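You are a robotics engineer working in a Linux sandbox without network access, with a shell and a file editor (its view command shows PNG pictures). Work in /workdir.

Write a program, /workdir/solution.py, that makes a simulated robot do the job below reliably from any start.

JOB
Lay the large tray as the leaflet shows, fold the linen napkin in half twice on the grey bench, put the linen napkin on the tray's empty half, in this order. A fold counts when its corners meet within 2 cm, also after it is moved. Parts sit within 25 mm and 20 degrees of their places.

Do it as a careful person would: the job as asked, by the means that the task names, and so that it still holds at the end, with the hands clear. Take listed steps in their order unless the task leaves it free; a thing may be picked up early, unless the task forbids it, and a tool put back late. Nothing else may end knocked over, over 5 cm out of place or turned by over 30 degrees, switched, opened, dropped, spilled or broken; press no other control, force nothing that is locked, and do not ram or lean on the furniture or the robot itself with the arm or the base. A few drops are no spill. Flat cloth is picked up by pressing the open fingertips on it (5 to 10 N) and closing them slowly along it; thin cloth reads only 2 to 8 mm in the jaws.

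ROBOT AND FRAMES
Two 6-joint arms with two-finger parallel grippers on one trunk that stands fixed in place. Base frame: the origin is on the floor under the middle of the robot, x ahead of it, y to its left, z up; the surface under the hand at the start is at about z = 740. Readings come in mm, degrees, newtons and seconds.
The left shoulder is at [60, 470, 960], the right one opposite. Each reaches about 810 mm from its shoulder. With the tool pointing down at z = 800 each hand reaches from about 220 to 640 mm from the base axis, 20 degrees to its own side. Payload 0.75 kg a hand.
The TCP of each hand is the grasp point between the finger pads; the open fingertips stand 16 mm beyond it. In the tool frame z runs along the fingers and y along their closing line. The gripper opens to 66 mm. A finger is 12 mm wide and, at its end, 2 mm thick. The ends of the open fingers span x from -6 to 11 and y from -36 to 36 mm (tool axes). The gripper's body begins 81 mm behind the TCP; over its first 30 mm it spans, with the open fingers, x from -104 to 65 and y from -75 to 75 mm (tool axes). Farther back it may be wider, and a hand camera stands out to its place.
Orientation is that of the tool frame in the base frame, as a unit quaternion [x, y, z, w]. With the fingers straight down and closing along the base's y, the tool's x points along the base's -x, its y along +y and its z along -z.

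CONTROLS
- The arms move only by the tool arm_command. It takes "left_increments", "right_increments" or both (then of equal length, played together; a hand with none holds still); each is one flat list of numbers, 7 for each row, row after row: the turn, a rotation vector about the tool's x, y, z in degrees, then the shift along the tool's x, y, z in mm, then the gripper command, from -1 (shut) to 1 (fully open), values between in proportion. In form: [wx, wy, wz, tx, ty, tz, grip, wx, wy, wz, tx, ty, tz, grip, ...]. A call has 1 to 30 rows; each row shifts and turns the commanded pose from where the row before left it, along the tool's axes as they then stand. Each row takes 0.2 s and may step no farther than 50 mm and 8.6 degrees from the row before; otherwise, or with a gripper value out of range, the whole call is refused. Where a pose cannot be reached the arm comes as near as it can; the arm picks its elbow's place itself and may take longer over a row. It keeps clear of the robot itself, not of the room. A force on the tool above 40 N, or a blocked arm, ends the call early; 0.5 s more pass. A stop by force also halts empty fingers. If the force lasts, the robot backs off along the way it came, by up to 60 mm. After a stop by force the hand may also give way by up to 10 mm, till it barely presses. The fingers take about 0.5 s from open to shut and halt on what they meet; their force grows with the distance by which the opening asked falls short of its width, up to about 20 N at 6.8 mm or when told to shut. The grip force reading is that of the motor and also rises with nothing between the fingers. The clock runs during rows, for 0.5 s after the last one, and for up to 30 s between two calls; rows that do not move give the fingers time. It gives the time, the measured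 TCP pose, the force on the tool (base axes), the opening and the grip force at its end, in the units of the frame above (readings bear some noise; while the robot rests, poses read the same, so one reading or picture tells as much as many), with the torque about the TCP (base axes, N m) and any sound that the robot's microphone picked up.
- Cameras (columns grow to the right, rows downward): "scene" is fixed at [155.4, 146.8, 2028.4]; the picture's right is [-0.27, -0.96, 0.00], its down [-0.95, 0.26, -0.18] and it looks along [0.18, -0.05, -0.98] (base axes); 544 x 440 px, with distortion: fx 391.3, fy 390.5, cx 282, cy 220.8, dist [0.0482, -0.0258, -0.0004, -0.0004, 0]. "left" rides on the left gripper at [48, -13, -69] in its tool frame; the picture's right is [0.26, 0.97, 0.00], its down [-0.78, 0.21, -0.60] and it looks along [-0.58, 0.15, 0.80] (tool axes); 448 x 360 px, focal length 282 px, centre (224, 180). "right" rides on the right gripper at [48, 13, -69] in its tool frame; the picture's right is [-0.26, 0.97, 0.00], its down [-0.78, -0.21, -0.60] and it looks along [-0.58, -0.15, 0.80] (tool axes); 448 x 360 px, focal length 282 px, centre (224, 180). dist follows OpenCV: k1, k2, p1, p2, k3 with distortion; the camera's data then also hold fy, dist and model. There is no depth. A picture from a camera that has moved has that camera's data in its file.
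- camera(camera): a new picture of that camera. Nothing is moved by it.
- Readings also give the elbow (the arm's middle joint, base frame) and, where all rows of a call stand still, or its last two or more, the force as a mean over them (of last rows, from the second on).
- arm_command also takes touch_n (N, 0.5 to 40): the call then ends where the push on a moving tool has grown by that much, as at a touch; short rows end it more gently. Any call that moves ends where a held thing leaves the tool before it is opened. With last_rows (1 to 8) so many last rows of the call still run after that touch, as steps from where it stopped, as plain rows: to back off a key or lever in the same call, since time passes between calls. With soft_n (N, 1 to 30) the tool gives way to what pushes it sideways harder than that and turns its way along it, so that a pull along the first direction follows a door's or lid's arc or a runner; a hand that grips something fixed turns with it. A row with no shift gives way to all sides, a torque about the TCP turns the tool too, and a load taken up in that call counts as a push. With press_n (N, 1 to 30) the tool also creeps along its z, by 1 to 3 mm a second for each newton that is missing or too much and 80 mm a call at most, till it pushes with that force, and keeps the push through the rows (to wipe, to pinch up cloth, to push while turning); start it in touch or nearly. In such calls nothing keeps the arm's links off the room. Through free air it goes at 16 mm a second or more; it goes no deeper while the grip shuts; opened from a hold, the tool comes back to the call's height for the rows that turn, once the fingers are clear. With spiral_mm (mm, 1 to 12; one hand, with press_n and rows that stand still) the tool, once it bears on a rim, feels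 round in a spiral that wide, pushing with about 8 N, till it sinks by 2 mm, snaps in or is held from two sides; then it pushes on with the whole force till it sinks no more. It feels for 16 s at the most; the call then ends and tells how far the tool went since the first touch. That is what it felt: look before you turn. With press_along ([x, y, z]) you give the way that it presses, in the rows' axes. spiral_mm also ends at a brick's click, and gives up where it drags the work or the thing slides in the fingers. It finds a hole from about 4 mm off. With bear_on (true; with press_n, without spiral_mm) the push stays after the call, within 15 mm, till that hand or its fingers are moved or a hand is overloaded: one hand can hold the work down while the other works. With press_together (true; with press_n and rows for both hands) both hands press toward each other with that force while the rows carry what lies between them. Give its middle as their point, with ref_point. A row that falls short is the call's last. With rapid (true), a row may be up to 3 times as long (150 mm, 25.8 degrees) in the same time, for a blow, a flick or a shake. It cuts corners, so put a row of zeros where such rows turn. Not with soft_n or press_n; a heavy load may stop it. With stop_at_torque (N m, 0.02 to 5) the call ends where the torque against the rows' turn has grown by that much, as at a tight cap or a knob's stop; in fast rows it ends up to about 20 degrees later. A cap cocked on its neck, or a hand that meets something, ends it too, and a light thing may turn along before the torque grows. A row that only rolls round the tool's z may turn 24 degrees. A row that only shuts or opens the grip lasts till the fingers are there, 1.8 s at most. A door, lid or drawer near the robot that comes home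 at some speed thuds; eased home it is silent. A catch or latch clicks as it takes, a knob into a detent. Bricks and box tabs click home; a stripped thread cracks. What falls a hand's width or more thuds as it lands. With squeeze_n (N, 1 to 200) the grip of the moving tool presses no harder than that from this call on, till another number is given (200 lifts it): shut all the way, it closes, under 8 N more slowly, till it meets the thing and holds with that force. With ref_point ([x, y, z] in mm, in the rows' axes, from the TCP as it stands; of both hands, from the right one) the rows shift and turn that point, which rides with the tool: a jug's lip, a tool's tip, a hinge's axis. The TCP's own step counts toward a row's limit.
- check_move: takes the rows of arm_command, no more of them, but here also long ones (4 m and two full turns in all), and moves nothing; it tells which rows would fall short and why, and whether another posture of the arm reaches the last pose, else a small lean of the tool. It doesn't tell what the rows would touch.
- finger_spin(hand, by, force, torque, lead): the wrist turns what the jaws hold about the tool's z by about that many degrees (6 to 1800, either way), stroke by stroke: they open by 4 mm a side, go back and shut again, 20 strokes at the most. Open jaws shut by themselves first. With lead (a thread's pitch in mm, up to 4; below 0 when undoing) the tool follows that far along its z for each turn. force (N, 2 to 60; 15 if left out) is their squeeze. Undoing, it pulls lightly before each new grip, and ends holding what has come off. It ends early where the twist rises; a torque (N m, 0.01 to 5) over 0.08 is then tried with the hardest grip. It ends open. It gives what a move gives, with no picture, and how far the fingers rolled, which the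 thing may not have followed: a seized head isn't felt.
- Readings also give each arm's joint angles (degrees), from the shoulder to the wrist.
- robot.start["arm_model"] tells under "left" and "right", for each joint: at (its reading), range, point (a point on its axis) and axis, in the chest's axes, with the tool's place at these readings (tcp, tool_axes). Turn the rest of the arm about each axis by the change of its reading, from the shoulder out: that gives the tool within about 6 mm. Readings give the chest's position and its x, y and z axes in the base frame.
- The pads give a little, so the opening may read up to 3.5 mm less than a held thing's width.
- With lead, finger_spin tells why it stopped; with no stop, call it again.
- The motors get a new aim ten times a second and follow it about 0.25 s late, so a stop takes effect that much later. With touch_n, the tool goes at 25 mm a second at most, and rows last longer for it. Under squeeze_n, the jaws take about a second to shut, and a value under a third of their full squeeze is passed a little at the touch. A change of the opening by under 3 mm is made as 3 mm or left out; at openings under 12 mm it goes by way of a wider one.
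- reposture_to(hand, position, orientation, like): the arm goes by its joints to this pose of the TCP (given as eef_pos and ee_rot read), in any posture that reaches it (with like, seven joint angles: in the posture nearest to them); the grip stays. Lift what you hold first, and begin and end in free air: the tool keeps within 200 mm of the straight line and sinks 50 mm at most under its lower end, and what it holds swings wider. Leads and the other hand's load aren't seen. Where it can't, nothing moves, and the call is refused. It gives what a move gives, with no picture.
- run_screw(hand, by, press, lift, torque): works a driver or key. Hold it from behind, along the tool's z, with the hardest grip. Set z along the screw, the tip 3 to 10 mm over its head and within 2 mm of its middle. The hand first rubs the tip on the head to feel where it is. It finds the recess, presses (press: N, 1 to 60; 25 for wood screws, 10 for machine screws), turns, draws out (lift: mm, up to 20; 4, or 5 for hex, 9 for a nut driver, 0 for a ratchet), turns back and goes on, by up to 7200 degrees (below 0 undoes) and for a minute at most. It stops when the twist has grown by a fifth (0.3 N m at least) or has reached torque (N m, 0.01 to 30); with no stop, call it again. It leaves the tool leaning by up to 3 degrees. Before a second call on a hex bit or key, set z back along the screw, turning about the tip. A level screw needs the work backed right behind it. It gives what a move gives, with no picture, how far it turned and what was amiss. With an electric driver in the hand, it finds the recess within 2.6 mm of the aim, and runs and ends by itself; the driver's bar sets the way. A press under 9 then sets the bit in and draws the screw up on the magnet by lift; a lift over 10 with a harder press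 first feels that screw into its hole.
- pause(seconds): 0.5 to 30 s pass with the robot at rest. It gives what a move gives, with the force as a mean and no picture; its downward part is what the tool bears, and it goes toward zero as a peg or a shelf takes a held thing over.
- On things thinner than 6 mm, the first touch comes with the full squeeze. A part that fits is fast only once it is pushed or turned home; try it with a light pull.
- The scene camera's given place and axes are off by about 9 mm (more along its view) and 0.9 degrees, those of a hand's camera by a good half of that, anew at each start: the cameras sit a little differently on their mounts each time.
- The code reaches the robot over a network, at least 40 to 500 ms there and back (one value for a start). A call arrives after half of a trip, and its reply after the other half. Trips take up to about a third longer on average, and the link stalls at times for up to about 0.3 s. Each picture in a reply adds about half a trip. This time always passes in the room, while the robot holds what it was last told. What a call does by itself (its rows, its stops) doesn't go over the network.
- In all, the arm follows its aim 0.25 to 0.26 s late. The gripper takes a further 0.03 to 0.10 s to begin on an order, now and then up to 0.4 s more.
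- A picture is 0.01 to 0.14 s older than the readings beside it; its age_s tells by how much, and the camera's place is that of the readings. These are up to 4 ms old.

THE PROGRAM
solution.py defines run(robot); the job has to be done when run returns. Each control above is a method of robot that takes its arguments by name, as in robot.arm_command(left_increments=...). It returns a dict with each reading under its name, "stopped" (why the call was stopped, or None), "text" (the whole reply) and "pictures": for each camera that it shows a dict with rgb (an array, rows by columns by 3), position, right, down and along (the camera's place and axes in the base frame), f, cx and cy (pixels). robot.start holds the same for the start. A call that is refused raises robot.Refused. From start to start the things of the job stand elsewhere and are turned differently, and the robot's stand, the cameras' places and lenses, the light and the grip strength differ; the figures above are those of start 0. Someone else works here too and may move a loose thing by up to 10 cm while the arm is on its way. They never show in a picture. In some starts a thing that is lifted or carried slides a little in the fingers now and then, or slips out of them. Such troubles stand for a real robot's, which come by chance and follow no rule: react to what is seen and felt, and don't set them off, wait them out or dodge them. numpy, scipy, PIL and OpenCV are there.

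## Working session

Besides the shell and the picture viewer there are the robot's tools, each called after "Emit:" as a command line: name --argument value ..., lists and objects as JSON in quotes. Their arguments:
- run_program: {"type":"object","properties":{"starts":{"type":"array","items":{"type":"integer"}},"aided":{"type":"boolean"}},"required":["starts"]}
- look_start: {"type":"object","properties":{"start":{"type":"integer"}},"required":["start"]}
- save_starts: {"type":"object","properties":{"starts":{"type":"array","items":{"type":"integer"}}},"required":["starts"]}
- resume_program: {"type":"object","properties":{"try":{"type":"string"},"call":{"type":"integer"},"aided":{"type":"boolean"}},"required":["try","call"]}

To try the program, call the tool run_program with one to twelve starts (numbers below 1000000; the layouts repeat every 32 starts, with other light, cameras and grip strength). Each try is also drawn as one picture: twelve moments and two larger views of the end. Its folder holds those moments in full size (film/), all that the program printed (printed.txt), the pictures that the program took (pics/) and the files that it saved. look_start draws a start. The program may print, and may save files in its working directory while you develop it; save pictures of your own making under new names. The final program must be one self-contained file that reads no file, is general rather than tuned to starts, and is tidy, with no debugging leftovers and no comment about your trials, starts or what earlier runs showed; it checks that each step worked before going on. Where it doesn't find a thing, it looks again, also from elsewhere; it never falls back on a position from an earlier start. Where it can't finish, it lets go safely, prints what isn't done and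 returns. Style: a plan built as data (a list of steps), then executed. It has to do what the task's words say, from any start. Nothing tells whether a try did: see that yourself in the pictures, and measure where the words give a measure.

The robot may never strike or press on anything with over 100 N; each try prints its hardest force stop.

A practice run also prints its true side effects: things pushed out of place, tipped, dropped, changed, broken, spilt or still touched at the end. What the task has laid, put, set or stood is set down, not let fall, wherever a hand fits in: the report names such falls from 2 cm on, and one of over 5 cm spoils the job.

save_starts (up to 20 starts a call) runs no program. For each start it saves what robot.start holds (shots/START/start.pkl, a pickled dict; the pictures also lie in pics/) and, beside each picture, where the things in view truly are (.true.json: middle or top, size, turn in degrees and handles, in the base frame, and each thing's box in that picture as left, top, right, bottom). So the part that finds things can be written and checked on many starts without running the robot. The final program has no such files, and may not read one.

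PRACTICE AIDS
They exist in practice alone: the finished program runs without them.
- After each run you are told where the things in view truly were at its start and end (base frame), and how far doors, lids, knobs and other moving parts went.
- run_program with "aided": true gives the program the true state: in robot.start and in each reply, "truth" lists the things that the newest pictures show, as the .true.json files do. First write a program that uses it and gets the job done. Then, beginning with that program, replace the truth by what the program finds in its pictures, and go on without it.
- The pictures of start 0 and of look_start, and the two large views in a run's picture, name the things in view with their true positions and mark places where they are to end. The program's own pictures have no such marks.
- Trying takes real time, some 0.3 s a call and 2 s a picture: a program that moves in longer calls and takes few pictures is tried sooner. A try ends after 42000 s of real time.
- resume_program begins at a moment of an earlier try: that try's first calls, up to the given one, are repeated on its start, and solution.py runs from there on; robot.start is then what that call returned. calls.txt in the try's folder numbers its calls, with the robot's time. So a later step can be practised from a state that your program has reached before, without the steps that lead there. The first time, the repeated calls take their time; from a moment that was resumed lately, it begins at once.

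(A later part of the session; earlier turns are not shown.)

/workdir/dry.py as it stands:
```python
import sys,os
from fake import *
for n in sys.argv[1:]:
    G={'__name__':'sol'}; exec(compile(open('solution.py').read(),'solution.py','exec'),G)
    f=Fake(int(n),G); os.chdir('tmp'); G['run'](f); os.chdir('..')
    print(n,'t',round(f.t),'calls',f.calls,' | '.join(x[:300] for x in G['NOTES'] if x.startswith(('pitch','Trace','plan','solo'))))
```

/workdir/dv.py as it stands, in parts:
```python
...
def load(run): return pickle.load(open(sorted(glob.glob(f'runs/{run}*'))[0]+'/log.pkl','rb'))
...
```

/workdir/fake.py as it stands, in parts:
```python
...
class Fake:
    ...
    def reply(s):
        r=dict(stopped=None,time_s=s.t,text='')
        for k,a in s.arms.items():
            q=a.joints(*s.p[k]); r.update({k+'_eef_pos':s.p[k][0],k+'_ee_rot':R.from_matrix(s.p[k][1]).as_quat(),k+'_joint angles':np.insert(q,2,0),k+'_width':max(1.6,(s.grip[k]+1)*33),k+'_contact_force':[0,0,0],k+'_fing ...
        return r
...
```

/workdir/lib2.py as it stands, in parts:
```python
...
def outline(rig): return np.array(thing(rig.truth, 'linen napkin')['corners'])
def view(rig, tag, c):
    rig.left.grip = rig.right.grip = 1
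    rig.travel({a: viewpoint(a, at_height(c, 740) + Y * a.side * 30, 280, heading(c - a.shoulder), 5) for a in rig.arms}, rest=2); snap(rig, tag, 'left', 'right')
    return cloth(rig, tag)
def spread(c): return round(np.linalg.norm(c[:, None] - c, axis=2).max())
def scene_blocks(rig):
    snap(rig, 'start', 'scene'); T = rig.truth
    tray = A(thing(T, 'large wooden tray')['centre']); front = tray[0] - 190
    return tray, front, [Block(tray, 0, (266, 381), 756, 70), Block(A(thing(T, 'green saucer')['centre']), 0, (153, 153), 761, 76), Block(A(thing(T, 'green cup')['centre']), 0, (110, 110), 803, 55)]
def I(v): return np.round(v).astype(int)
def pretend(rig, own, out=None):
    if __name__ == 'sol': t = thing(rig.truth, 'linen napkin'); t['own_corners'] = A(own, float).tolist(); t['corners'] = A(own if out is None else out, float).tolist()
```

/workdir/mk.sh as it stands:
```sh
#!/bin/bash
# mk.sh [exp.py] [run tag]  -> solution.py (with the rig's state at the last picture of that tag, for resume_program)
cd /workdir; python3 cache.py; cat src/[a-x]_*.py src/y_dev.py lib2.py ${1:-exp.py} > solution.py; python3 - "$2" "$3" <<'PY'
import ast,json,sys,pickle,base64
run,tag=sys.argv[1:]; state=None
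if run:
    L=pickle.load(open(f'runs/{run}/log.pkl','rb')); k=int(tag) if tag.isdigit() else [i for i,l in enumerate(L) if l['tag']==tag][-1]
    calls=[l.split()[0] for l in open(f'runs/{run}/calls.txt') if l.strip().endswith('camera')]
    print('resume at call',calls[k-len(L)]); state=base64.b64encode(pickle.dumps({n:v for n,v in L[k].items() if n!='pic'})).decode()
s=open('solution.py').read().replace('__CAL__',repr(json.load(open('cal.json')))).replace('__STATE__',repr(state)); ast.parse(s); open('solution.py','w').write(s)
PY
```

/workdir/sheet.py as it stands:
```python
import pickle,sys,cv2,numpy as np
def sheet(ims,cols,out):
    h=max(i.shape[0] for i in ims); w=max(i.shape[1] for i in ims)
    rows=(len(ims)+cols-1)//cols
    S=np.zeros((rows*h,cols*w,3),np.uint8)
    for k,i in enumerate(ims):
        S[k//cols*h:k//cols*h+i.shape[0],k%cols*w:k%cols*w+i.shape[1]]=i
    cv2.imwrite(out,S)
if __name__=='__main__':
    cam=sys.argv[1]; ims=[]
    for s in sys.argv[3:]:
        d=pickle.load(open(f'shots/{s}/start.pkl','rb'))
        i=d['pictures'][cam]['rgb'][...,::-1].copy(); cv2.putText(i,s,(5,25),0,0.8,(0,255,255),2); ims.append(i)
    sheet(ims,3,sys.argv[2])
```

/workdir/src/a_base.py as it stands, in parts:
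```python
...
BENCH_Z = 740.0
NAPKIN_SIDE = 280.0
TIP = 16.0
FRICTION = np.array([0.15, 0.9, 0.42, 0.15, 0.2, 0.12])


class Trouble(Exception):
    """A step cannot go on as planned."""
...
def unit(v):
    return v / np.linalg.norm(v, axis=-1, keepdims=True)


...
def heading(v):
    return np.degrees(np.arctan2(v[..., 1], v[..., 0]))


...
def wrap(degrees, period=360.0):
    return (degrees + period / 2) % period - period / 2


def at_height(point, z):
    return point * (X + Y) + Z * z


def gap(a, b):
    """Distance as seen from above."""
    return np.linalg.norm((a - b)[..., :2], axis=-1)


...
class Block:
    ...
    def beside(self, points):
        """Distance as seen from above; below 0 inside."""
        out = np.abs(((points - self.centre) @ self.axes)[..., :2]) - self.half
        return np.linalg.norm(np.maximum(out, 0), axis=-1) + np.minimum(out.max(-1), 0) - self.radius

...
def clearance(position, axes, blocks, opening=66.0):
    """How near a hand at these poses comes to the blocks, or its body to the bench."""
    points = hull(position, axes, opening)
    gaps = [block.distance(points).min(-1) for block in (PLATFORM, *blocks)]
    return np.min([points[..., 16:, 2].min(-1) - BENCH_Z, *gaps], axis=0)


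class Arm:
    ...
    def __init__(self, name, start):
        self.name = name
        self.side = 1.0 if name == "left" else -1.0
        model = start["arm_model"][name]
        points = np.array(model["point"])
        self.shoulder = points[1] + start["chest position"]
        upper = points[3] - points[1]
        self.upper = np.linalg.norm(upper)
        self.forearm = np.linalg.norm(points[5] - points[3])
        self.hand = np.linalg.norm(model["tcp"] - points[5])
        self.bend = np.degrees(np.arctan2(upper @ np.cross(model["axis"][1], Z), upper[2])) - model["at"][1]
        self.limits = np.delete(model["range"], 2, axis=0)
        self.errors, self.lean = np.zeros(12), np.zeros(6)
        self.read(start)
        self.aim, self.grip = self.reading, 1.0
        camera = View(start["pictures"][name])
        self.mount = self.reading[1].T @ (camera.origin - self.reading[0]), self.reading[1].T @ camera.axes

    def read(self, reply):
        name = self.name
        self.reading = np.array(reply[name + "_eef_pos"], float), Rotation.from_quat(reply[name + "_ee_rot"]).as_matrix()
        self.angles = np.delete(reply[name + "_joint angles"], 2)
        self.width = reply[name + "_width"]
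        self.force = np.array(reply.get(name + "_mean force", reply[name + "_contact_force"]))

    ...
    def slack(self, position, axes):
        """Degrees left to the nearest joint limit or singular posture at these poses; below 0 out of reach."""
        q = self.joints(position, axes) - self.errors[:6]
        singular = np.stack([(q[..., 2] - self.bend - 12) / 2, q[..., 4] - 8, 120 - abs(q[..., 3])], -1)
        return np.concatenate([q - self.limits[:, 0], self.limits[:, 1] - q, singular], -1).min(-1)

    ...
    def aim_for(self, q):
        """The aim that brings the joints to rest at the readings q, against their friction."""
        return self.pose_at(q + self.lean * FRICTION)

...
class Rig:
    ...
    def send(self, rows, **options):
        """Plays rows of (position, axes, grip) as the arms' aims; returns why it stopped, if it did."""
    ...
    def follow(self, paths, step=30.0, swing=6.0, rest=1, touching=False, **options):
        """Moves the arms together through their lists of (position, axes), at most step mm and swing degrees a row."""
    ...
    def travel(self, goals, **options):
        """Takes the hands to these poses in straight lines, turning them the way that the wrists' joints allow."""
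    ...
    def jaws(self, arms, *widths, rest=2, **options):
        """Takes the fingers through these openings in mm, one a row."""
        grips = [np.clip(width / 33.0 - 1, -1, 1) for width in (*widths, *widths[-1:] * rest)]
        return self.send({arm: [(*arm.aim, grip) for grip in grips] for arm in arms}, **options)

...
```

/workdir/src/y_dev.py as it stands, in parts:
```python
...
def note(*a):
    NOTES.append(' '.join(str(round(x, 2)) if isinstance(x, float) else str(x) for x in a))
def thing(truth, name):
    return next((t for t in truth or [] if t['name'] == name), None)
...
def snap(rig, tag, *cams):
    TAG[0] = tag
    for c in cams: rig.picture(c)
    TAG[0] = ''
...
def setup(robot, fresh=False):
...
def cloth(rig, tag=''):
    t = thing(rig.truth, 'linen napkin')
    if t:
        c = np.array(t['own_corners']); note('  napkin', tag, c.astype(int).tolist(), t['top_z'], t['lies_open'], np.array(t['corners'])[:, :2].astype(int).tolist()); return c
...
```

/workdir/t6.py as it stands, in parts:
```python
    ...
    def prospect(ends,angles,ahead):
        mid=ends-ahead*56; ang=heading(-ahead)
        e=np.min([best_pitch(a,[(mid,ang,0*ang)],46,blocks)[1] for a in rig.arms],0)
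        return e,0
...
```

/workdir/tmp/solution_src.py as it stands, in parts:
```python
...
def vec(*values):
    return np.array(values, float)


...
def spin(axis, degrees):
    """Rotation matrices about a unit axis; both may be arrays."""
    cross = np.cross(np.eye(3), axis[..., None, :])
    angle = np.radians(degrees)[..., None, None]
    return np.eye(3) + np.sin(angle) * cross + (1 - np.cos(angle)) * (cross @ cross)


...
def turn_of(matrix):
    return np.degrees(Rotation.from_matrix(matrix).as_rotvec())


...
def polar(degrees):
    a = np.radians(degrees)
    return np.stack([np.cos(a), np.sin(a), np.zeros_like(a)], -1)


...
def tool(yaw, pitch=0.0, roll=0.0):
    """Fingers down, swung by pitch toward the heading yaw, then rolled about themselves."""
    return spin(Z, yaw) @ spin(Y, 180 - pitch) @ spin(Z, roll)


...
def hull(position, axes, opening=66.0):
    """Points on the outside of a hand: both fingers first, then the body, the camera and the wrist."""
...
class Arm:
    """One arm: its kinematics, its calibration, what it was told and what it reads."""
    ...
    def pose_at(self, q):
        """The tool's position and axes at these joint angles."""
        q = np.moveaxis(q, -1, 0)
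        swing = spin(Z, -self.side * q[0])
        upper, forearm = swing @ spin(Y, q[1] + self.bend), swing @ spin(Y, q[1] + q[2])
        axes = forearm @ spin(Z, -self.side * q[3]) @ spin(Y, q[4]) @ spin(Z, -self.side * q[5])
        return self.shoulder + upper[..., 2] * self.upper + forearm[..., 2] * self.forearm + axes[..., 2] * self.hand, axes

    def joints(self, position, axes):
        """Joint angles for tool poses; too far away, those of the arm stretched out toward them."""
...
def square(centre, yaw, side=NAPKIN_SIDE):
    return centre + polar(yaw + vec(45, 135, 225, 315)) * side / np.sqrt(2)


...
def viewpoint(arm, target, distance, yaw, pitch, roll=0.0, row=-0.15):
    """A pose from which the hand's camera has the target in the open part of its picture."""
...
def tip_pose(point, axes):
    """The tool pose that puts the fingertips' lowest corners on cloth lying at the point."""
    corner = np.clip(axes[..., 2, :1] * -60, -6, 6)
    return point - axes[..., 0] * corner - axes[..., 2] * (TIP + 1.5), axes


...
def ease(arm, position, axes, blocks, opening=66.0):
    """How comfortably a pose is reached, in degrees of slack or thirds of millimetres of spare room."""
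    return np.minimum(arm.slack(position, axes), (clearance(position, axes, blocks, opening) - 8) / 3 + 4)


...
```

```bash
cd /workdir && cat > an7.py <<'EOF'
from dv import *
np.set_printoptions(precision=2)
def mk(d): a=Arm.__new__(Arm); a.__dict__.update(d); return a
def jac(a,q):
    p,m=a.pose_at(q); J=[]
    for k in range(6):
        p1,m1=a.pose_at(q+np.eye(6)[k]*.01); J.append(np.r_[(p1-p)/1000,np.radians(turn_of(m1@m.T))]/np.radians(.01))
    return np.array(J).T
for r in ('025_start0','025_start11'):
    C=pickle.load(open(f'runs/{r}/calls.pkl','rb'))
    for n in ('left','right'):
        D=[];T=[]
        for c in C:
            a=mk(c['arms'][n]); R=c['reply']; q=a.joints(*a.reading); dq=a.joints(*a.aim)-q
            F=np.r_[R[n+'_contact_force'],R[n+'_torque']]; tau=-jac(a,q).T@F; D.append(dq);T.append(tau)
            if r=='025_start0' and n=='left' and c['tag'] and c['tag'][-2:]=='10':
                p,m=a.pose; tip=p-tip_pose(np.zeros(3),m)[0]; print(c['tag'],tip,'lvl %.2f'%(np.degrees(m[2,1])*np.sign(m[0,1])),'dq',dq,'tau',tau,F[:3])
        D,T=np.array(D),np.array(T)
        print(r,n,[('%.2f+%.2f r%.2f'%(*np.polyfit(D[:,k],T[:,k],1),np.corrcoef(D[:,k],T[:,k])[0,1])) for k in range(6)])
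EOF
python3 an7.py
```

```text
down10 [399.85  59.81 770.49] lvl 0.11 dq [-0.01  0.83  0.71  0.61 -0.58 -0.46] tau [ 0.14  2.15  1.81 -0.02  0.44  0.03] [ 2.2 -2.1  3.5]
down10 [397.76  60.02 749.8 ] lvl -0.22 dq [-0.17  0.74  0.27  0.1  -0.17 -0.11] tau [-0.11  0.99  0.2   0.02 -0.18  0.02] [-0.9  0.8  2.3]
down10 [400.51  60.   746.35] lvl 0.02 dq [ 0.    1.04 -0.21 -0.26  0.16  0.44] tau [ 0.13  0.06 -1.51  0.16 -1.25  0.04] [-3.2  4.5  2.6]
down10 [402.5   60.22 743.49] lvl 0.23 dq [ 0.08  0.74  0.05  0.32 -0.39 -0.48] tau [-0.31 -1.16 -4.01  0.05 -2.45 -0.01] [-9.  10.   2.6]
down10 [401.39  59.31 741.77] lvl 0.17 dq [ 0.11  0.96  0.7   0.3  -0.37 -0.25] tau [0.34 2.83 1.63 0.1  0.24 0.02] [ 1.  -0.2  5.1]
down10 [401.63  58.98 741.56] lvl 0.27 dq [ 0.13  1.39  0.69  0.34 -0.67 -0.16] tau [ 1.    4.44  1.93  0.27 -0.16  0.04] [0.9 2.  9.1]
down10 [402.82  56.97 741.39] lvl 0.57 dq [ 0.17  1.86  0.52  0.06 -0.28 -0.21] tau [-0.04  7.32  4.04 -0.25  0.29  0.04] [ 1.2 -1.3 13.7]
down10 [403.57  56.22 741.16] lvl 0.73 dq [ 0.18  2.26  0.54  0.09 -0.46 -0.45] tau [ 0.1   7.38  1.75 -0.29 -1.28 -0.04] [-4.6  6.  17. ]
down10 [404.67  54.09 741.4 ] lvl 1.06 dq [ 0.2   2.76  0.38 -0.19 -0.12 -0.16] tau [ 0.62 10.19  4.99 -0.27 -0.03 -0.01] [ 1.   0.9 20. ]
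rock10 [404.53  54.25 741.44] lvl 0.41 dq [ 0.1   2.94  0.01  0.08  0.34 -0.32] tau [ 0.25  6.85  0.58  0.   -1.62  0.01] [-7.3  9.6 16.7]
rock10 [404.57  54.28 741.4 ] lvl -0.39 dq [ 0.01  2.94  0.01  0.37  0.37 -0.34] tau [-0.27  7.28  0.76  0.08 -1.59  0.04] [-8.3  9.2 17.4]
rock10 [404.72  54.26 741.67] lvl -1.38 dq [ 0.03  2.96  0.03  0.35  0.38 -0.41] tau [ 0.01  7.61  0.95  0.16 -1.6   0.05] [-7.9  9.5 18. ]
rock10 [404.93  53.75 742.06] lvl -2.47 dq [ 0.01  2.86  0.32  0.4   0.13 -0.75] tau [ 0.05  8.44  1.8   0.08 -1.32  0.05] [-6.8  8.3 18.9]
rock10 [406.63  52.38 741.12] lvl -0.78 dq [ 0.24  2.33  1.15 -0.2  -0.34  0.31] tau [ 1.05 11.72  7.36 -0.13  1.52 -0.04] [ 4.8 -3.  19.7]
rock10 [407.13  52.12 741.11] lvl 0.91 dq [ 0.36  2.2   1.45 -0.48 -0.64  0.2 ] tau [ 0.86 12.23  8.22 -0.51  1.68 -0.06] [ 6.6 -5.4 20.4]
rock10 [407.44  52.21 741.46] lvl 2.09 dq [ 0.27  2.3   1.35 -0.1  -0.51 -0.5 ] tau [ 0.55 12.68  8.06 -0.55  1.36 -0.05] [ 5.3 -4.6 22. ]
rock10 [407.22  52.05 741.99] lvl 3.35 dq [ 0.19  2.49  1.08  0.05 -0.23 -0.39] tau [ 0.71 12.72  8.23 -0.49  1.5  -0.09] [ 5.7 -4.8 22. ]
rock10 [407.45  51.91 742.26] lvl 4.01 dq [ 0.35  2.42  1.29 -0.5  -0.53  0.22] tau [ 1.08 12.45  7.77 -0.32  1.29 -0.09] [ 5.4 -3.4 22. ]
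rock10 [407.81  51.18 742.92] lvl 5.49 dq [ 0.16  2.55  1.16  0.07 -0.19 -0.31] tau [ 0.63 11.99  7.93 -0.32  1.59 -0.06] [ 5.6 -4.9 20.6]
rock10 [406.58  51.38 742.37] lvl 3.52 dq [ 0.08  2.65  0.8   0.04  0.12 -0.39] tau [ 0.62  7.04  1.54 -0.13 -0.95 -0.08] [-4.6  7.3 15.9]
rock10 [405.57  51.98 741.56] lvl 1.37 dq [ 0.09  2.68  0.53 -0.15  0.29 -0.42] tau [ 0.37  7.08  1.86 -0.19 -0.79 -0.06] [-4.2  6.1 15.5]
025_start0 left ['2.17+-0.06 r0.57', '3.44+-0.03 r0.83', '4.74+-0.01 r0.89', '0.54+-0.20 r0.61', '-0.88+-0.50 r-0.38', '0.12+-0.00 r0.64']
025_start0 right ['1.17+-0.00 r0.40', '3.40+-0.44 r0.87', '5.09+0.10 r0.91', '0.62+-0.24 r0.60', '-0.40+-0.77 r-0.18', '0.10+-0.04 r0.56']
025_start11 left ['2.19+0.17 r0.62', '3.36+-0.38 r0.88', '4.49+-0.26 r0.80', '0.46+-0.18 r0.59', '-0.10+-0.58 r-0.05', '0.12+-0.00 r0.63']
025_start11 right ['2.67+-0.30 r0.80', '3.27+0.04 r0.85', '5.20+0.74 r0.84', '0.61+-0.19 r0.68', '-0.46+-0.67 r-0.19', '0.12+0.00 r0.57']
```

```bash
cd /workdir
cat > t9.py <<'EOF'
from dv import *
import pickle
st=pickle.load(open('shots/0/start.pkl','rb')); arms=Arm('left',st),Arm('right',st)
def bar_pose(arm, centre, angle, half, pitch, lean=0.0):
    axes = spin(polar(angle), lean) @ tool(angle + 90 + 90 * arm.side, pitch)
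    return tip_pose(centre + polar(angle) * half * arm.side, axes)
def pitches_for(half):
    pitches = np.arange(-8.0, 49, 4)
    inward = hull(*tip_pose(np.zeros(3), tool(0, pitches)))[..., 0].max(-1)
    return pitches[inward < half - 8]
leans=np.arange(-40.,36,5)
def lay(half,drop,ridge,angle,way,xs,ys,need=5):
    print('half',half,'angle',angle,'way',way,'ys',ys)
    P=pitches_for(half)[:,None]; d=polar(A(angle-90.*way))
    for x in xs:
        row=[]
        for y in ys:
            E=vec(x,y,745); top=E-d*(drop+15)+Z*(drop+16); out=[]
            for a in arms:
                e=lambda c: ease(a,*bar_pose(a,c,A(angle*1.),half,P,leans*way),[],14)
                ok=(np.minimum(e(E),e(E+d*(ridge+11)))>need)&(e(top).max(1,keepdims=True)>need)
                out.append('%3d'%leans[ok.any(0)].max() if ok.any() else '  .')
            row.append(','.join(out))
        print(x,' | '.join(row))
A=np.array
for ang in (0,15,30): lay(122,118,22,ang,-1,(380,400,420,440),(40,70,100,130,160,190,220))
for ang in (90,120,135,150): lay(52,116,24,ang,1 if ang==90 else -1,(330,360,390,420),(-120,-90,-60,-30,0,30,60)) if 0 else None
for ang,way in ((90,1),(90,-1),(60,1),(45,1),(120,-1),(135,-1)): lay(52,116,24,ang,way,(300,340,380,420,460,500),(-90,-60,-30,0,30,60))
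EOF
python3 t9.py
```

```text
half 122 angle 0 way -1 ys (40, 70, 100, 130, 160, 190, 220)
380   .,  . |   .,  . |  20,  . |  35,  . |  35,  . |  35,  . |  35,  .
400   .,  5 |   ., -5 |   .,-15 |  20,-25 |  35,-35 |  35,  . |  35,  .
420   .,  5 |   ., -5 |   .,-15 |  20,-25 |  15,-35 |  35,  . |  35,  .
440   .,  0 |   ., -5 |   .,-15 |   .,-25 |  20,-40 |  35,  . |  35,  .
half 122 angle 15 way -1 ys (40, 70, 100, 130, 160, 190, 220)
380   .,-30 |  30,-30 |  25,-30 |  35,-30 |  35,-30 |  35,  . |  35,  .
400   ., 10 |   .,  5 |  25, -5 |  25,-10 |  35,-20 |  35,-30 |  35,  .
420   ., 20 |   ., 10 |  25,  0 |  25, -5 |  25,-20 |  35,-30 |  35,  .
440   ., 15 |   ., 10 |   .,  0 |  25,-10 |  25,-20 |  20,-30 |  35,  .
half 122 angle 30 way -1 ys (40, 70, 100, 130, 160, 190, 220)
380  30,-15 |  30,-15 |  25,-15 |  35,-15 |  35,-20 |  35,-25 |  35,-40
400  30, 15 |  30, 10 |  30, 10 |  25,  0 |  35, -5 |  35,-15 |  35,-25
420   ., 25 |  30, 20 |  30, 10 |  25,  5 |  25,  0 |  35,-10 |  35,-25
440   ., 25 |   ., 20 |  30, 15 |  30, 10 |  25,  0 |  25,-10 |  35,-25
half 52 angle 90 way 1 ys (-90, -60, -30, 0, 30, 60)
300  35, 35 |  35, 35 |  35, 35 |  35, 35 |  35, 35 |  35, 35
340  30, 35 |  35, 35 |  35, 35 |  35, 35 |  35, 35 |  35, 35
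380  20, 35 |  25, 35 |  35, 35 |  35, 35 |  35, 35 |  35, 25
420  10, 35 |  20, 35 |  25, 30 |  25, 25 |  30, 25 |  35, 20
460   0, 30 |   5, 25 |  15, 20 |  15, 15 |  20, 15 |  25,  5
500 -15, 20 |  -5, 15 |   0, 10 |   5,  5 |  10,  0 |  15, -5
half 52 angle 90 way -1 ys (-90, -60, -30, 0, 30, 60)
300  -5, -5 |  -5, -5 |  -5, -5 |  -5, -5 |  -5, -5 |  -5, -5
340  10, 10 |  10, 10 |   5, 10 |  10, 10 |  10,  5 |  10, 10
380  15, 10 |  10, 10 |  10, 10 |  10, 10 |  10, 10 |  10, 10
420  15, 15 |  15, 15 |  15, 15 |  15, 15 |  15, 15 |  15, 15
460  20, 20 |  20, 20 |  20, 20 |  20, 20 |  20, 20 |  20, 20
500   ., 25 |  20, 25 |  25, 25 |  25, 25 |  25, 25 |  25, 20
half 52 angle 60 way 1 ys (-90, -60, -30, 0, 30, 60)
300   5, 35 |  10, 35 |  20, 35 |  25, 35 |  30, 35 |  35, 35
340  -5, 35 |   5, 35 |  10, 35 |  15, 35 |  20, 35 |  25, 35
380 -15, 35 |  -5, 35 |   0, 35 |   5, 35 |  10, 35 |  15, 35
420 -25, 35 | -15, 35 | -10, 35 |  -5, 35 |   0, 35 |   5, 35
460 -40, 35 | -30, 35 | -20, 35 | -15, 35 | -10, 35 |  -5, 35
500   ., 35 |   ., 35 | -35, 35 | -25, 35 | -20, 35 | -15, 30
half 52 angle 45 way 1 ys (-90, -60, -30, 0, 30, 60)
300 -10,  . |  -5,  . |   5,  . |  10,  . |  15,  . |  20,  .
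340 -20, 35 | -10, 35 |  -5, 35 |   0, 35 |  10, 35 |  15, 35
380 -30, 35 | -20, 35 | -15, 35 | -10, 35 |   0, 35 |   5, 35
420   ., 35 | -35, 35 | -25, 35 | -20, 35 | -10, 35 |  -5, 35
460   ., 35 |   ., 35 | -40, 35 | -30, 35 | -25, 35 | -20, 35
500   ., 35 |   ., 35 |   ., 35 |   ., 35 |   ., 35 | -35, 35
half 52 angle 120 way -1 ys (-90, -60, -30, 0, 30, 60)
300 -40, 15 | -40, 15 | -40, 20 | -40, 20 | -40, 25 | -40, 25
340 -15, 30 | -15, 20 | -15, 20 | -15, 25 | -15, 25 | -15, 25
380  10, 35 |  10, 35 | -10, 25 | -15, 25 | -10, 30 | -10, 30
420  35, 25 |  35, 25 |  35, 25 |  35, 30 |  35,  . |  35,  .
460  35, 25 |  35, 30 |  35, 30 |  35,  . |  35,  . |  35,  .
500  35,  . |  35,  . |  35,  . |  35,  . |  35,  . |  35,  .
half 52 angle 135 way -1 ys (-90, -60, -30, 0, 30, 60)
300   ., 35 |   ., 35 |   ., 35 |   ., 25 |   ., 25 |   ., 30
340 -30, 35 | -30, 25 | -30, 25 |   ., 25 |   ., 30 |   .,  .
380   0, 25 |   0, 25 |   0, 25 | -25, 30 | -25,  . | -20,  .
420  35, 25 |  35, 30 |  35,  . |  35,  . |  35,  . |  35,  .
460  30,  . |  35,  . |  35,  . |  35,  . |  35,  . |  35,  .
500  25,  . |  35,  . |  35,  . |  35,  . |  35,  . |  35,  .
```

```bash
cd /workdir && cat exp22.py | cut -c1-330
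```

```text
@dev
def run(robot):
    rig = setup(robot); n = rig.start_no
    v = [0, 1, 5, 32, 33, 37, 64, 65, 43, 96, 97, 101].index(n)
    rig.travel({a: (vec(400, a.side * 250, 960), tool(-a.side * 60)) for a in rig.arms})
    tray, front, blocks = scene_blocks(rig); c = cloth(rig)
    c0, a0 = c.mean(0), 90 + wrap(heading(c[0] - c[1]) - 90, 90)
    w1, taut, dp = [30, 36, 42][(v + v // 3) % 3], [1, 4][(v // 3) % 2], [0, -6][v // 6]
    across, lean, w = [42, 62, 82][(v // 2) % 3], [25, 15][v % 2], 60
    note('variant', w1, taut, dp, '|', across, lean)
    c, d, a1 = fold(rig, '1', c0, a0, 124, w1, blocks, vec(385, max(-50, c0[1] - 10), 740), taut, dp)
    note('RESULT1', *mism(c, d), thing(rig.truth, 'linen napkin')['lies_open'])
    o = outline(rig); e = np.roll(o, -1, 0) - o; angle = 90 + wrap(heading(e[np.argmax(np.linalg.norm(e, axis=1))]) - 90, 180); u = polar(angle)
    rig.order = c @ u; a = rig.right
    p0 = at_height(c.mean(0), 741) + polar(angle + 90) * across + u; start = vec(410, tray[1] + 190 + 265, 740); H = 140 - w / 2 + 6
    pitch = best_solo(a, [(p0, angle - 180, 0), (start + Z * H, -90, lean)], blocks)
    rig.travel({rig.left: viewpoint(rig.left, vec(410, -20, 790), 300, -50, 25)})
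    rig.travel({a: solo(a, p0 + Z * 70, angle - 180, pitch, 0)})
    pinch(rig, {a: solo(a, p0, angle - 180, pitch, 0)}, w); snap(rig, '2shut', 'left'); rel(rig, 'REL pinched', cloth(rig), p0, -u)
    go = lambda keys, **o: rig.follow({a: [solo(a, p, -90, pitch, l) for p, l in keys]}, **o)
    go([(p0 + Z * 25, 0)], step=10); go([(p0 + Z * (H + 10), 10), (start + Z * (H + 2), lean)], step=18, rest=3); snap(rig, '2mid', 'left'); rel(rig, 'REL hang', cloth(rig), start + Z * (H + 2), -Y)
    go([(start - Y * f + Z * z, lean) for f, z in ((75, H - 18), (125, H - 45), (190, 12), (200, 6))], step=14); p1 = start - Y * 200
    snap(rig, '2laid', 'left')
    rig.jaws([a], 16); go([(p1 - Y * 38 + Z * 7, lean), (p1 - Y * 38 + Z * 80, lean / 2)], step=10); mid = p1 + Y * 40
    c = view(rig, '2end', mid); rel(rig, 'REL end', c, p1, -Y)
```

```bash
cd /workdir && python3 - <<'EOF'
s=open('src/a_base.py').read()
s=s.replace("FRICTION = np.array([0.15, 0.9, 0.42, 0.15, 0.2, 0.12])","FRICTION = np.array([0.15, 0.9, 0.42, 0.15, 0.2, 0.12])\nSTIFFNESS = np.array([2.5, 3.4, 4.8, 2.0, 3.0, 2.0])")
s=s.replace("self.errors, self.lean = np.zeros(12), np.zeros(6)","self.errors, self.lean, self.push = np.zeros(12), np.zeros(6), 0.0")
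s=s.replace('''        """The aim that brings the joints to rest at the readings q, against their friction."""
        return self.pose_at(q + self.lean * FRICTION)''','''        """The aim that brings the joints to rest at the readings q, against their friction, pushing down as set."""
        levers = (self.pose_at(q)[0] - self.pose_at(q + np.eye(6))[0])[:, 2] / np.radians(1000)
        return self.pose_at(q + self.lean * FRICTION + self.push * levers / STIFFNESS)''')
open('src/a_base.py','w').write(s)
EOF
cat > src/d_cloth.py <<'EOF'


ENOUGH = 9.0


def tip_pose(point, axes):
    """The tool pose that puts the fingertips' lowest corners on cloth lying at the point."""
    corner = np.clip(axes[..., 2, :1] * -60, -6, 6)
    return point - axes[..., 0] * corner - axes[..., 2] * (TIP + 1.5), axes


def tip_of(pose):
    return pose[0] - tip_pose(np.zeros(3), pose[1])[0]


def leaning(direction, degrees):
    """The turn that moves a hand's body toward the direction."""
    return spin(np.cross(Z, direction), degrees)


def ease(arm, position, axes, blocks, opening=66.0):
    """How comfortably a pose is reached, in degrees of slack or halves of millimetres of spare room."""
    return np.minimum(arm.slack(position, axes), clearance(position, axes, blocks, opening) / 2)


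def press(rig, poses, force):
    """Sets the fingertips down at the poses and presses them on, tilted just as the poses say."""
    for height, step in ((30, 20), (12, 8), (5, 5)):
        rig.follow({arm: [(p + Z * height, axes)] for arm, (p, axes) in poses.items()}, step=step)
    note("above", *[(tip_of(arm.pose) - tip_of(pose)) for arm, pose in poses.items()])
    for push in (1.0, force):
        for arm in poses:
            arm.push = push
        rig.follow({arm: [pose] for arm, pose in poses.items()}, step=3, touching=True)
    for _ in range(3):
        tilts = {arm: np.degrees(axes[2, 1] - arm.pose[1][2, 1]) for arm, (_, axes) in poses.items()}
        note("tilts", np.array(list(tilts.values())).round(2).tolist())
        if max(map(abs, tilts.values())) < 0.25:
            break
        rows = {}
        for arm, tilt in tilts.items():
            position, axes = arm.aim
            turned = leaning(unit(at_height(axes[:, 1], 0)), -tilt - 0.1 * np.sign(tilt) if abs(tilt) > 0.15 else 0) @ axes
            rows[arm] = [(position + (axes - turned)[:, 2] * TIP, turned, arm.grip)] * 2
        rig.send(rows)


def pinch(rig, poses, opening, force):
    """Presses the open fingertips on the cloth and closes them slowly along it."""
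    for arm in poses:
        arm.grip = opening / 33 - 1
    press(rig, poses, force)
    before = {arm: arm.pose for arm in poses}
    rig.jaws(poses, *np.arange(opening - 4, 12, -4), 0)
    for arm, pose in poses.items():
        arm.push = 0.0
        across = pose[1][:, 1] * np.sign(pose[1][:, 1] @ (pose[0] - arm.shoulder))
        note("REL pinch", arm.name[0], "level", *[round(np.degrees(p[1][:, 1] @ across * p[1][2, 1]), 1) for p in (before[arm], arm.pose)], "shift", *[round((tip_of(p) - tip_of(pose)) @ across, 1) for p in (before[arm], arm.pose)], "z", round(tip_of(before[arm])[2] - 740, 1), "F", round(arm.force[2]), "w", arm.width, rig.reply["stopped"])
    return [arm for arm in poses if arm.width > 0.7]


class Fold:
    """A fold that both hands make: they pinch up its line near both ends, let the halves hang and lay them down."""

    def __init__(self, half, opening):
        self.half, self.opening = half, opening
        self.ridge = opening / 2
        self.drop = NAPKIN_SIDE / 2 - self.ridge
        pitches = np.arange(-8.0, 49, 4)
        self.pitches = pitches[hull(*tip_pose(np.zeros(3), tool(0, pitches)))[..., 0].max(-1) < half - 6]

    def pose(self, arm, middle, angle, pitch, lean=0.0):
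        """A hand's pose at its end of the line, which runs from the right hand toward angle."""
        axes = spin(polar(angle), lean) @ tool(angle + 90 + 90 * arm.side, pitch)
        return tip_pose(middle + polar(angle) * self.half * arm.side, axes)

    def eases(self, arm, middles, angles, leans, blocks):
        """The ease of each line (first axis) with each pitch (second) and lean (third)."""
        pose = self.pose(arm, middles[:, None, None], angles[:, None, None], self.pitches[:, None], leans[:, None])
        return ease(arm, *pose, blocks, self.opening / 2)

    def pinch_eases(self, arm, middles, angles, blocks):
        return self.eases(arm, middles, angles, np.zeros((len(angles), 1)), blocks)[..., 0]

    def plan(self, rig, middle, angle, lays, blocks, front, prospect):
        """Chooses among the lays (x, y, angle, way) and sets each hand's pitch and leans for it."""
        ends, angles, ways = at_height(lays[:, :3], BENCH_Z), lays[:, 2], lays[:, 3]
        aheads = polar(angles - 90 * ways)
        area = np.stack([ends + aheads * forward + polar(angles) * side * (self.half + 16)
                         for forward in np.linspace(-self.drop - 15, self.ridge + 10, 4) for side in np.linspace(-1, 1, 7)], 1)
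        free = np.min([area[..., 0] - front + 8] + [block.beside(area) for block in blocks], axis=(0, 2)) > 8
        if not free.any():
            raise Trouble("there is no room to lay the napkin down")
        ends, angles, ways, aheads = ends[free], angles[free], ways[free], aheads[free]
        tops = ends - aheads * (self.drop + 15) + Z * (self.drop + 16)
        leans = np.arange(-30.0, 31, 10)
        signed = ways[:, None] * leans
        next_ease, score = prospect(ends - aheads * (NAPKIN_SIDE / 4 - self.ridge), angles, aheads)
        worst, choices = np.minimum(next_ease, ENOUGH), {}
        for arm in rig.arms:
            high = self.eases(arm, tops, angles, signed, blocks) + 4
            low = np.minimum(*(self.eases(arm, ends + aheads * k + Z * 5, angles, signed, blocks) for k in (0, self.ridge + 10))) + 4
            first = self.pinch_eases(arm, middle[None], vec(angle), blocks)
            each = np.minimum(np.minimum(first, high.max(-1))[..., None], np.minimum(low, ENOUGH))
            liking = leans / 15 - np.abs(self.pitches[:, None] - 14) / 30
            pitch, lean = np.unravel_index((each + liking).reshape(len(ends), -1).argmax(1), liking.shape)
            index = np.arange(len(ends))
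            start = (np.minimum(high[index, pitch], ENOUGH) - np.abs(leans - leans[lean, None] / 3) / 30).argmax(1)
            choices[arm] = np.c_[self.pitches[pitch], signed[index, start], signed[index, lean]]
            worst, score = np.minimum(worst, each[index, pitch, lean]), score + liking[pitch, lean]
        best = np.argmax(worst + score)
        note("plan", ends[best], angles[best], ways[best], *[choices[arm][best] for arm in rig.arms], "ease", worst[best], next_ease[best])
        if worst[best] < 2:
            raise Trouble("the hands cannot fold the napkin from where it lies")
        self.middle, self.angle = middle, angle
        self.top, self.end, self.end_angle, self.ahead = tops[best], ends[best], angles[best], aheads[best]
        self.hands = {arm: choices[arm][best] for arm in rig.arms}

    def go(self, rig, keys, **options):
        """Takes both hands through keys of (middle, angle, stage); stage runs from 0 at the pinch over 1 to 2 at the end."""
        return rig.follow({arm: [self.pose(arm, middle, angle, pitch, np.interp(stage, (0, 1, 2), (0, high, low)))
                                 for middle, angle, stage in keys] for arm, (pitch, high, low) in self.hands.items()}, **options)

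    def take(self, rig, force):
        for arm in rig.arms:
            arm.grip = self.opening / 33 - 1
        poses = {arm: self.pose(arm, self.middle, self.angle, hand[0]) for arm, hand in self.hands.items()}
        aside = polar(self.angle) * max(0, 100 - self.half)
        rig.travel({arm: (p + Z * 80 + aside * arm.side, axes) for arm, (p, axes) in poses.items()})
        held = pinch(rig, poses, self.opening, force)
        tips = [tip_of(arm.pose) for arm in rig.arms]
        self.middle, self.half = at_height(np.mean(tips, axis=0), BENCH_Z), gap(*tips) / 2 + 1
        self.angle += wrap(heading(tips[0] - tips[1]) - self.angle)
        return held

    def hang(self, rig):
        up = at_height(self.middle, self.top[2])
        self.go(rig, [(self.middle + Z * 25, self.angle, 0)], step=10)
        self.go(rig, [(up + (self.top - up) * t, self.angle + (self.end_angle - self.angle) * t, t) for t in np.linspace(0, 1, 7)],
                step=18, swing=5, rest=3)

    def lay(self, rig):
        ahead, angle = self.ahead, self.end_angle
        self.go(rig, [(self.top + ahead * 35 - Z * 20, angle, 1.2), (self.end - ahead * 8 + Z * 10, angle, 2), (self.end + Z * 5, angle, 2)], step=14)
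        snap(rig, "laid", "right"); cloth(rig, "laid")
        rig.jaws(rig.arms, 14)
        self.go(rig, [(self.end + ahead * (self.ridge + 10) + Z * z, angle, 2) for z in (5, 80)], step=10)


def carry_path(arm, grip, out, goal, blocks):
    """Poses that draw cloth by its leading edge from the grip, setting off toward out, to the goal, arriving toward -y."""
    t = np.linspace(0, 1, 13)[:, None]
    marks = grip, grip + out * 50, goal + Y * gap(grip, goal) * 0.7, goal
    points = sum(mark * share for mark, share in zip(marks, ((1 - t) ** 3, 3 * t * (1 - t) ** 2, 3 * t * t * (1 - t), t ** 3)))
    points[:, 2] = np.interp(t[:, 0], (0, 0.15, 0.8, 1), (BENCH_Z, BENCH_Z + 35, goal[2] + 40, goal[2] + 6))
    turning = -90 + wrap(heading(out) + 90) * np.clip(1 - t / 0.6, 0, 1)
    sides, pitches = (v.ravel() for v in np.meshgrid(vec(-90, 90), np.arange(-32.0, 41, 8)))
    leans = np.interp(t, (0, 0.15, 0.8, 1), (7, 15, 15, 10))
    poses = tip_pose(points[:, None], leaning(polar(turning), leans) @ tool(turning + sides, pitches))
    smooth = np.abs(np.diff(arm.joints(*poses), axis=0)).max((0, 2)) < 90
    eases = np.where(smooth, ease(arm, *poses, blocks, 30).min(0), -99)
    best = np.argmax(np.minimum(eases, ENOUGH) - np.abs(pitches - 8) / 30)
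    note("plan carry", sides[best], pitches[best], eases[best])
    return list(zip(poses[0][:, best], poses[1][:, best])), eases[best]
EOF
cat > exp.py <<'EOF'
def lays(xs, ys, kinds): return A([(x, y, *k) for x in xs for y in ys for k in kinds], float)
def report(rig, tag, c, f, ahead):
    u = np.cross(Z, ahead); note('REL', tag, I((c - f) @ ahead), I((c - f) @ u), I(c[:, 2] - 740))
@dev
def run(robot):
    rig = setup(robot); n = rig.start_no; l, r = rig.arms
    v = [0, 1, 32, 33, 64, 65, 96, 97, 128, 129, 11, 43].index(n)
    w1, force, w2 = [40, 48][(v // 2) % 2], [9, 14, 11][v // 4], [52, 60][(v + v // 2) % 2]
    note('variant', w1, force, w2)
    rig.travel({a: (vec(400, a.side * 250, 960), tool(-a.side * 60)) for a in rig.arms})
    tray, front, blocks = scene_blocks(rig); c = at_height(cloth(rig), 740); goal = tray + Y * 83
    f1, f2 = Fold(124, w1), Fold(54, w2)
    def second(middles, angles, aheads):
        e = [f2.pinch_eases(a, middles, angles + 90, blocks).max(1) for a in rig.arms]; return np.minimum(*e), np.zeros(len(angles))
    f1.plan(rig, c.mean(0), 90 + wrap(heading(c[0] - c[1]) - 90, 90), lays(range(360, 461, 15), range(20, 240, 20), [(a, -1) for a in (5, 15, 25, 35)]), blocks, front, second)
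    d = polar(f1.angle - 90); held = f1.take(rig, force); snap(rig, 'shut1', 'left', 'right'); c = cloth(rig)
    note('REL asym1', *[round((c[i] + c[j] - 2 * tip_of(a.pose)) @ d) for a, i, j in ((l, 0, 3), (r, 1, 2))])
    if len(held) < 2: raise Trouble('missed')
    f1.hang(rig); snap(rig, 'hang1', 'right'); report(rig, 'hang1', cloth(rig), f1.top, f1.ahead); note('REL widths', l.width, r.width)
    f1.lay(rig); mid = f1.end - f1.ahead * 48; u = polar(f1.end_angle); q = A([mid + u * a * 140 + f1.ahead * b * 70 for a, b in ((1, -1), (-1, -1), (-1, 1), (1, 1))]); pretend(rig, q[[0, 1, 1, 0]], q)
    c = view(rig, 'end1', mid); report(rig, 'end1', c, f1.end, f1.ahead); o = outline(rig)
    u = unit(at_height(c[0] + c[3] - c[1] - c[2], 0)); across = np.cross(Z, u); m = at_height(c.mean(0), 740)
    crease, free = np.sort((o - m) @ across)[2:].mean(), np.sort((c - m) @ across)[2:].mean()
    note('RESULT1', I(gap(c[[0, 1]], c[[3, 2]])), 'width', round(crease), 'length', I(gap(c[[0, 3]], c[[1, 2]])), thing(rig.truth, 'linen napkin')['lies_open'])
    f2 = Fold(max(50, (crease - free) / 2 - 15), w2)
    def third(middles, angles, aheads):
        grips = middles + aheads * 50; e = r.slack(*tip_pose(grips[:, None], tool(heading(aheads)[:, None] + 90 * np.sign(aheads[:, :1]), vec(10, 20, 30)))).max(1)
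        return e, -np.abs(wrap(heading(aheads) + 90)) / 40
    f2.plan(rig, m + across * (crease + free) / 2, heading(across), lays(range(320, 481, 20), range(-60, 200, 25), [(60, 1), (75, 1), (90, 1), (105, -1), (120, -1)]), blocks, front, third)
    held = f2.take(rig, force); snap(rig, 'shut2', 'left', 'right'); c = cloth(rig); note('REL asym2', *[round((c[i] + c[j] - 2 * tip_of(r.pose)) @ u) for i, j in ((0, 1), (3, 2))])
    if len(held) < 2: raise Trouble('missed')
    f2.hang(rig); snap(rig, 'hang2', 'right'); report(rig, 'hang2', cloth(rig), f2.top, f2.ahead); note('REL widths', l.width, r.width)
    f2.lay(rig); mid = f2.end - f2.ahead * 44; q = square(mid, f2.end_angle, 140); pretend(rig, q[[2] * 4], q)
    c = view(rig, 'end2', mid); report(rig, 'end2', c, f2.end, f2.ahead); o = at_height(outline(rig), 740)
    note('RESULT2', spread(c), thing(rig.truth, 'linen napkin')['lies_open'])
    d = f2.ahead; m = o.mean(0); edge = m + d * np.sort((o - m) @ d)[2:].mean(); s, w = 34, 44
    path, e = carry_path(r, edge - d * (s - w / 2), d, goal - Y * 42, blocks[1:])
    if e < 2: raise Trouble('carry')
    r.grip = w / 33 - 1; rig.travel({l: (vec(400, 330, 960), tool(-60)), r: (path[0][0] + Z * 70, path[0][1])})
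    pinch(rig, {r: (path[0][0] + Z * 2, path[0][1])}, w, 9); snap(rig, 'shut3', 'right')
    rig.follow({r: path[1:]}, step=16); snap(rig, 'laid3', 'right'); note('REL carried', spread(cloth(rig)), r.width)
    rig.jaws([r], 16); p, m = path[-1]; rig.follow({r: [(p - Y * 25, m), (p - Y * 25 + Z * 80, m)]}, step=10)
    r.grip = 1; rig.travel({r: viewpoint(r, goal, 280, 0, 5)}, rest=2); snap(rig, 'end3', 'right'); c = cloth(rig); t = thing(rig.truth, 'linen napkin')
    note('RESULT3', spread(c), I(A(t['centre']) - goal), t['lies_open'], I(outline(rig) - goal)[:, :2].tolist())
EOF
./mk.sh && time python3 dry.py 0 1 11 32 | cut -c1-900
```

```text
0 t 93 calls 42 plan [405. 100. 740.] 15.0 -1.0 [ -4. -30. -30.] [12. -0. -0.] ease 7.39 7.58 | plan [400.  15. 740.] 120.0 -1.0 [ 32. -10. -30.] [ 32. -30. -30.] ease 7.58 12.28 | plan carry 90.0 8.0 10.84
1 t 93 calls 42 plan [405. 100. 740.] 15.0 -1.0 [ -4. -30. -20.] [12. -0. -0.] ease 7.34 7.58 | plan [400.  15. 740.] 120.0 -1.0 [ 32. -10. -30.] [ 32. -30. -30.] ease 7.58 13.08 | plan carry 90.0 8.0 10.8
11 t 92 calls 42 plan [405. 100. 740.] 15.0 -1.0 [ -4. -30. -20.] [12. -0. -0.] ease 8.94 12.05 | plan [420.  15. 740.] 120.0 -1.0 [ 32. -10. -30.] [ 32. -30. -30.] ease 9.0 10.22 | plan carry 90.0 0.0 11.37
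32 t 94 calls 42 plan [390.  80. 740.] 15.0 -1.0 [ -4. -30. -30.] [-4. -0. 10.] ease 8.82 9.66 | plan [420.  15. 740.] 120.0 -1.0 [ 32. -10. -30.] [ 32. -30. -30.] ease 9.0 9.92 | plan carry 90.0 0.0 11.08
real	0m26.155s
user	0m24.910s
sys	0m1.193s
```

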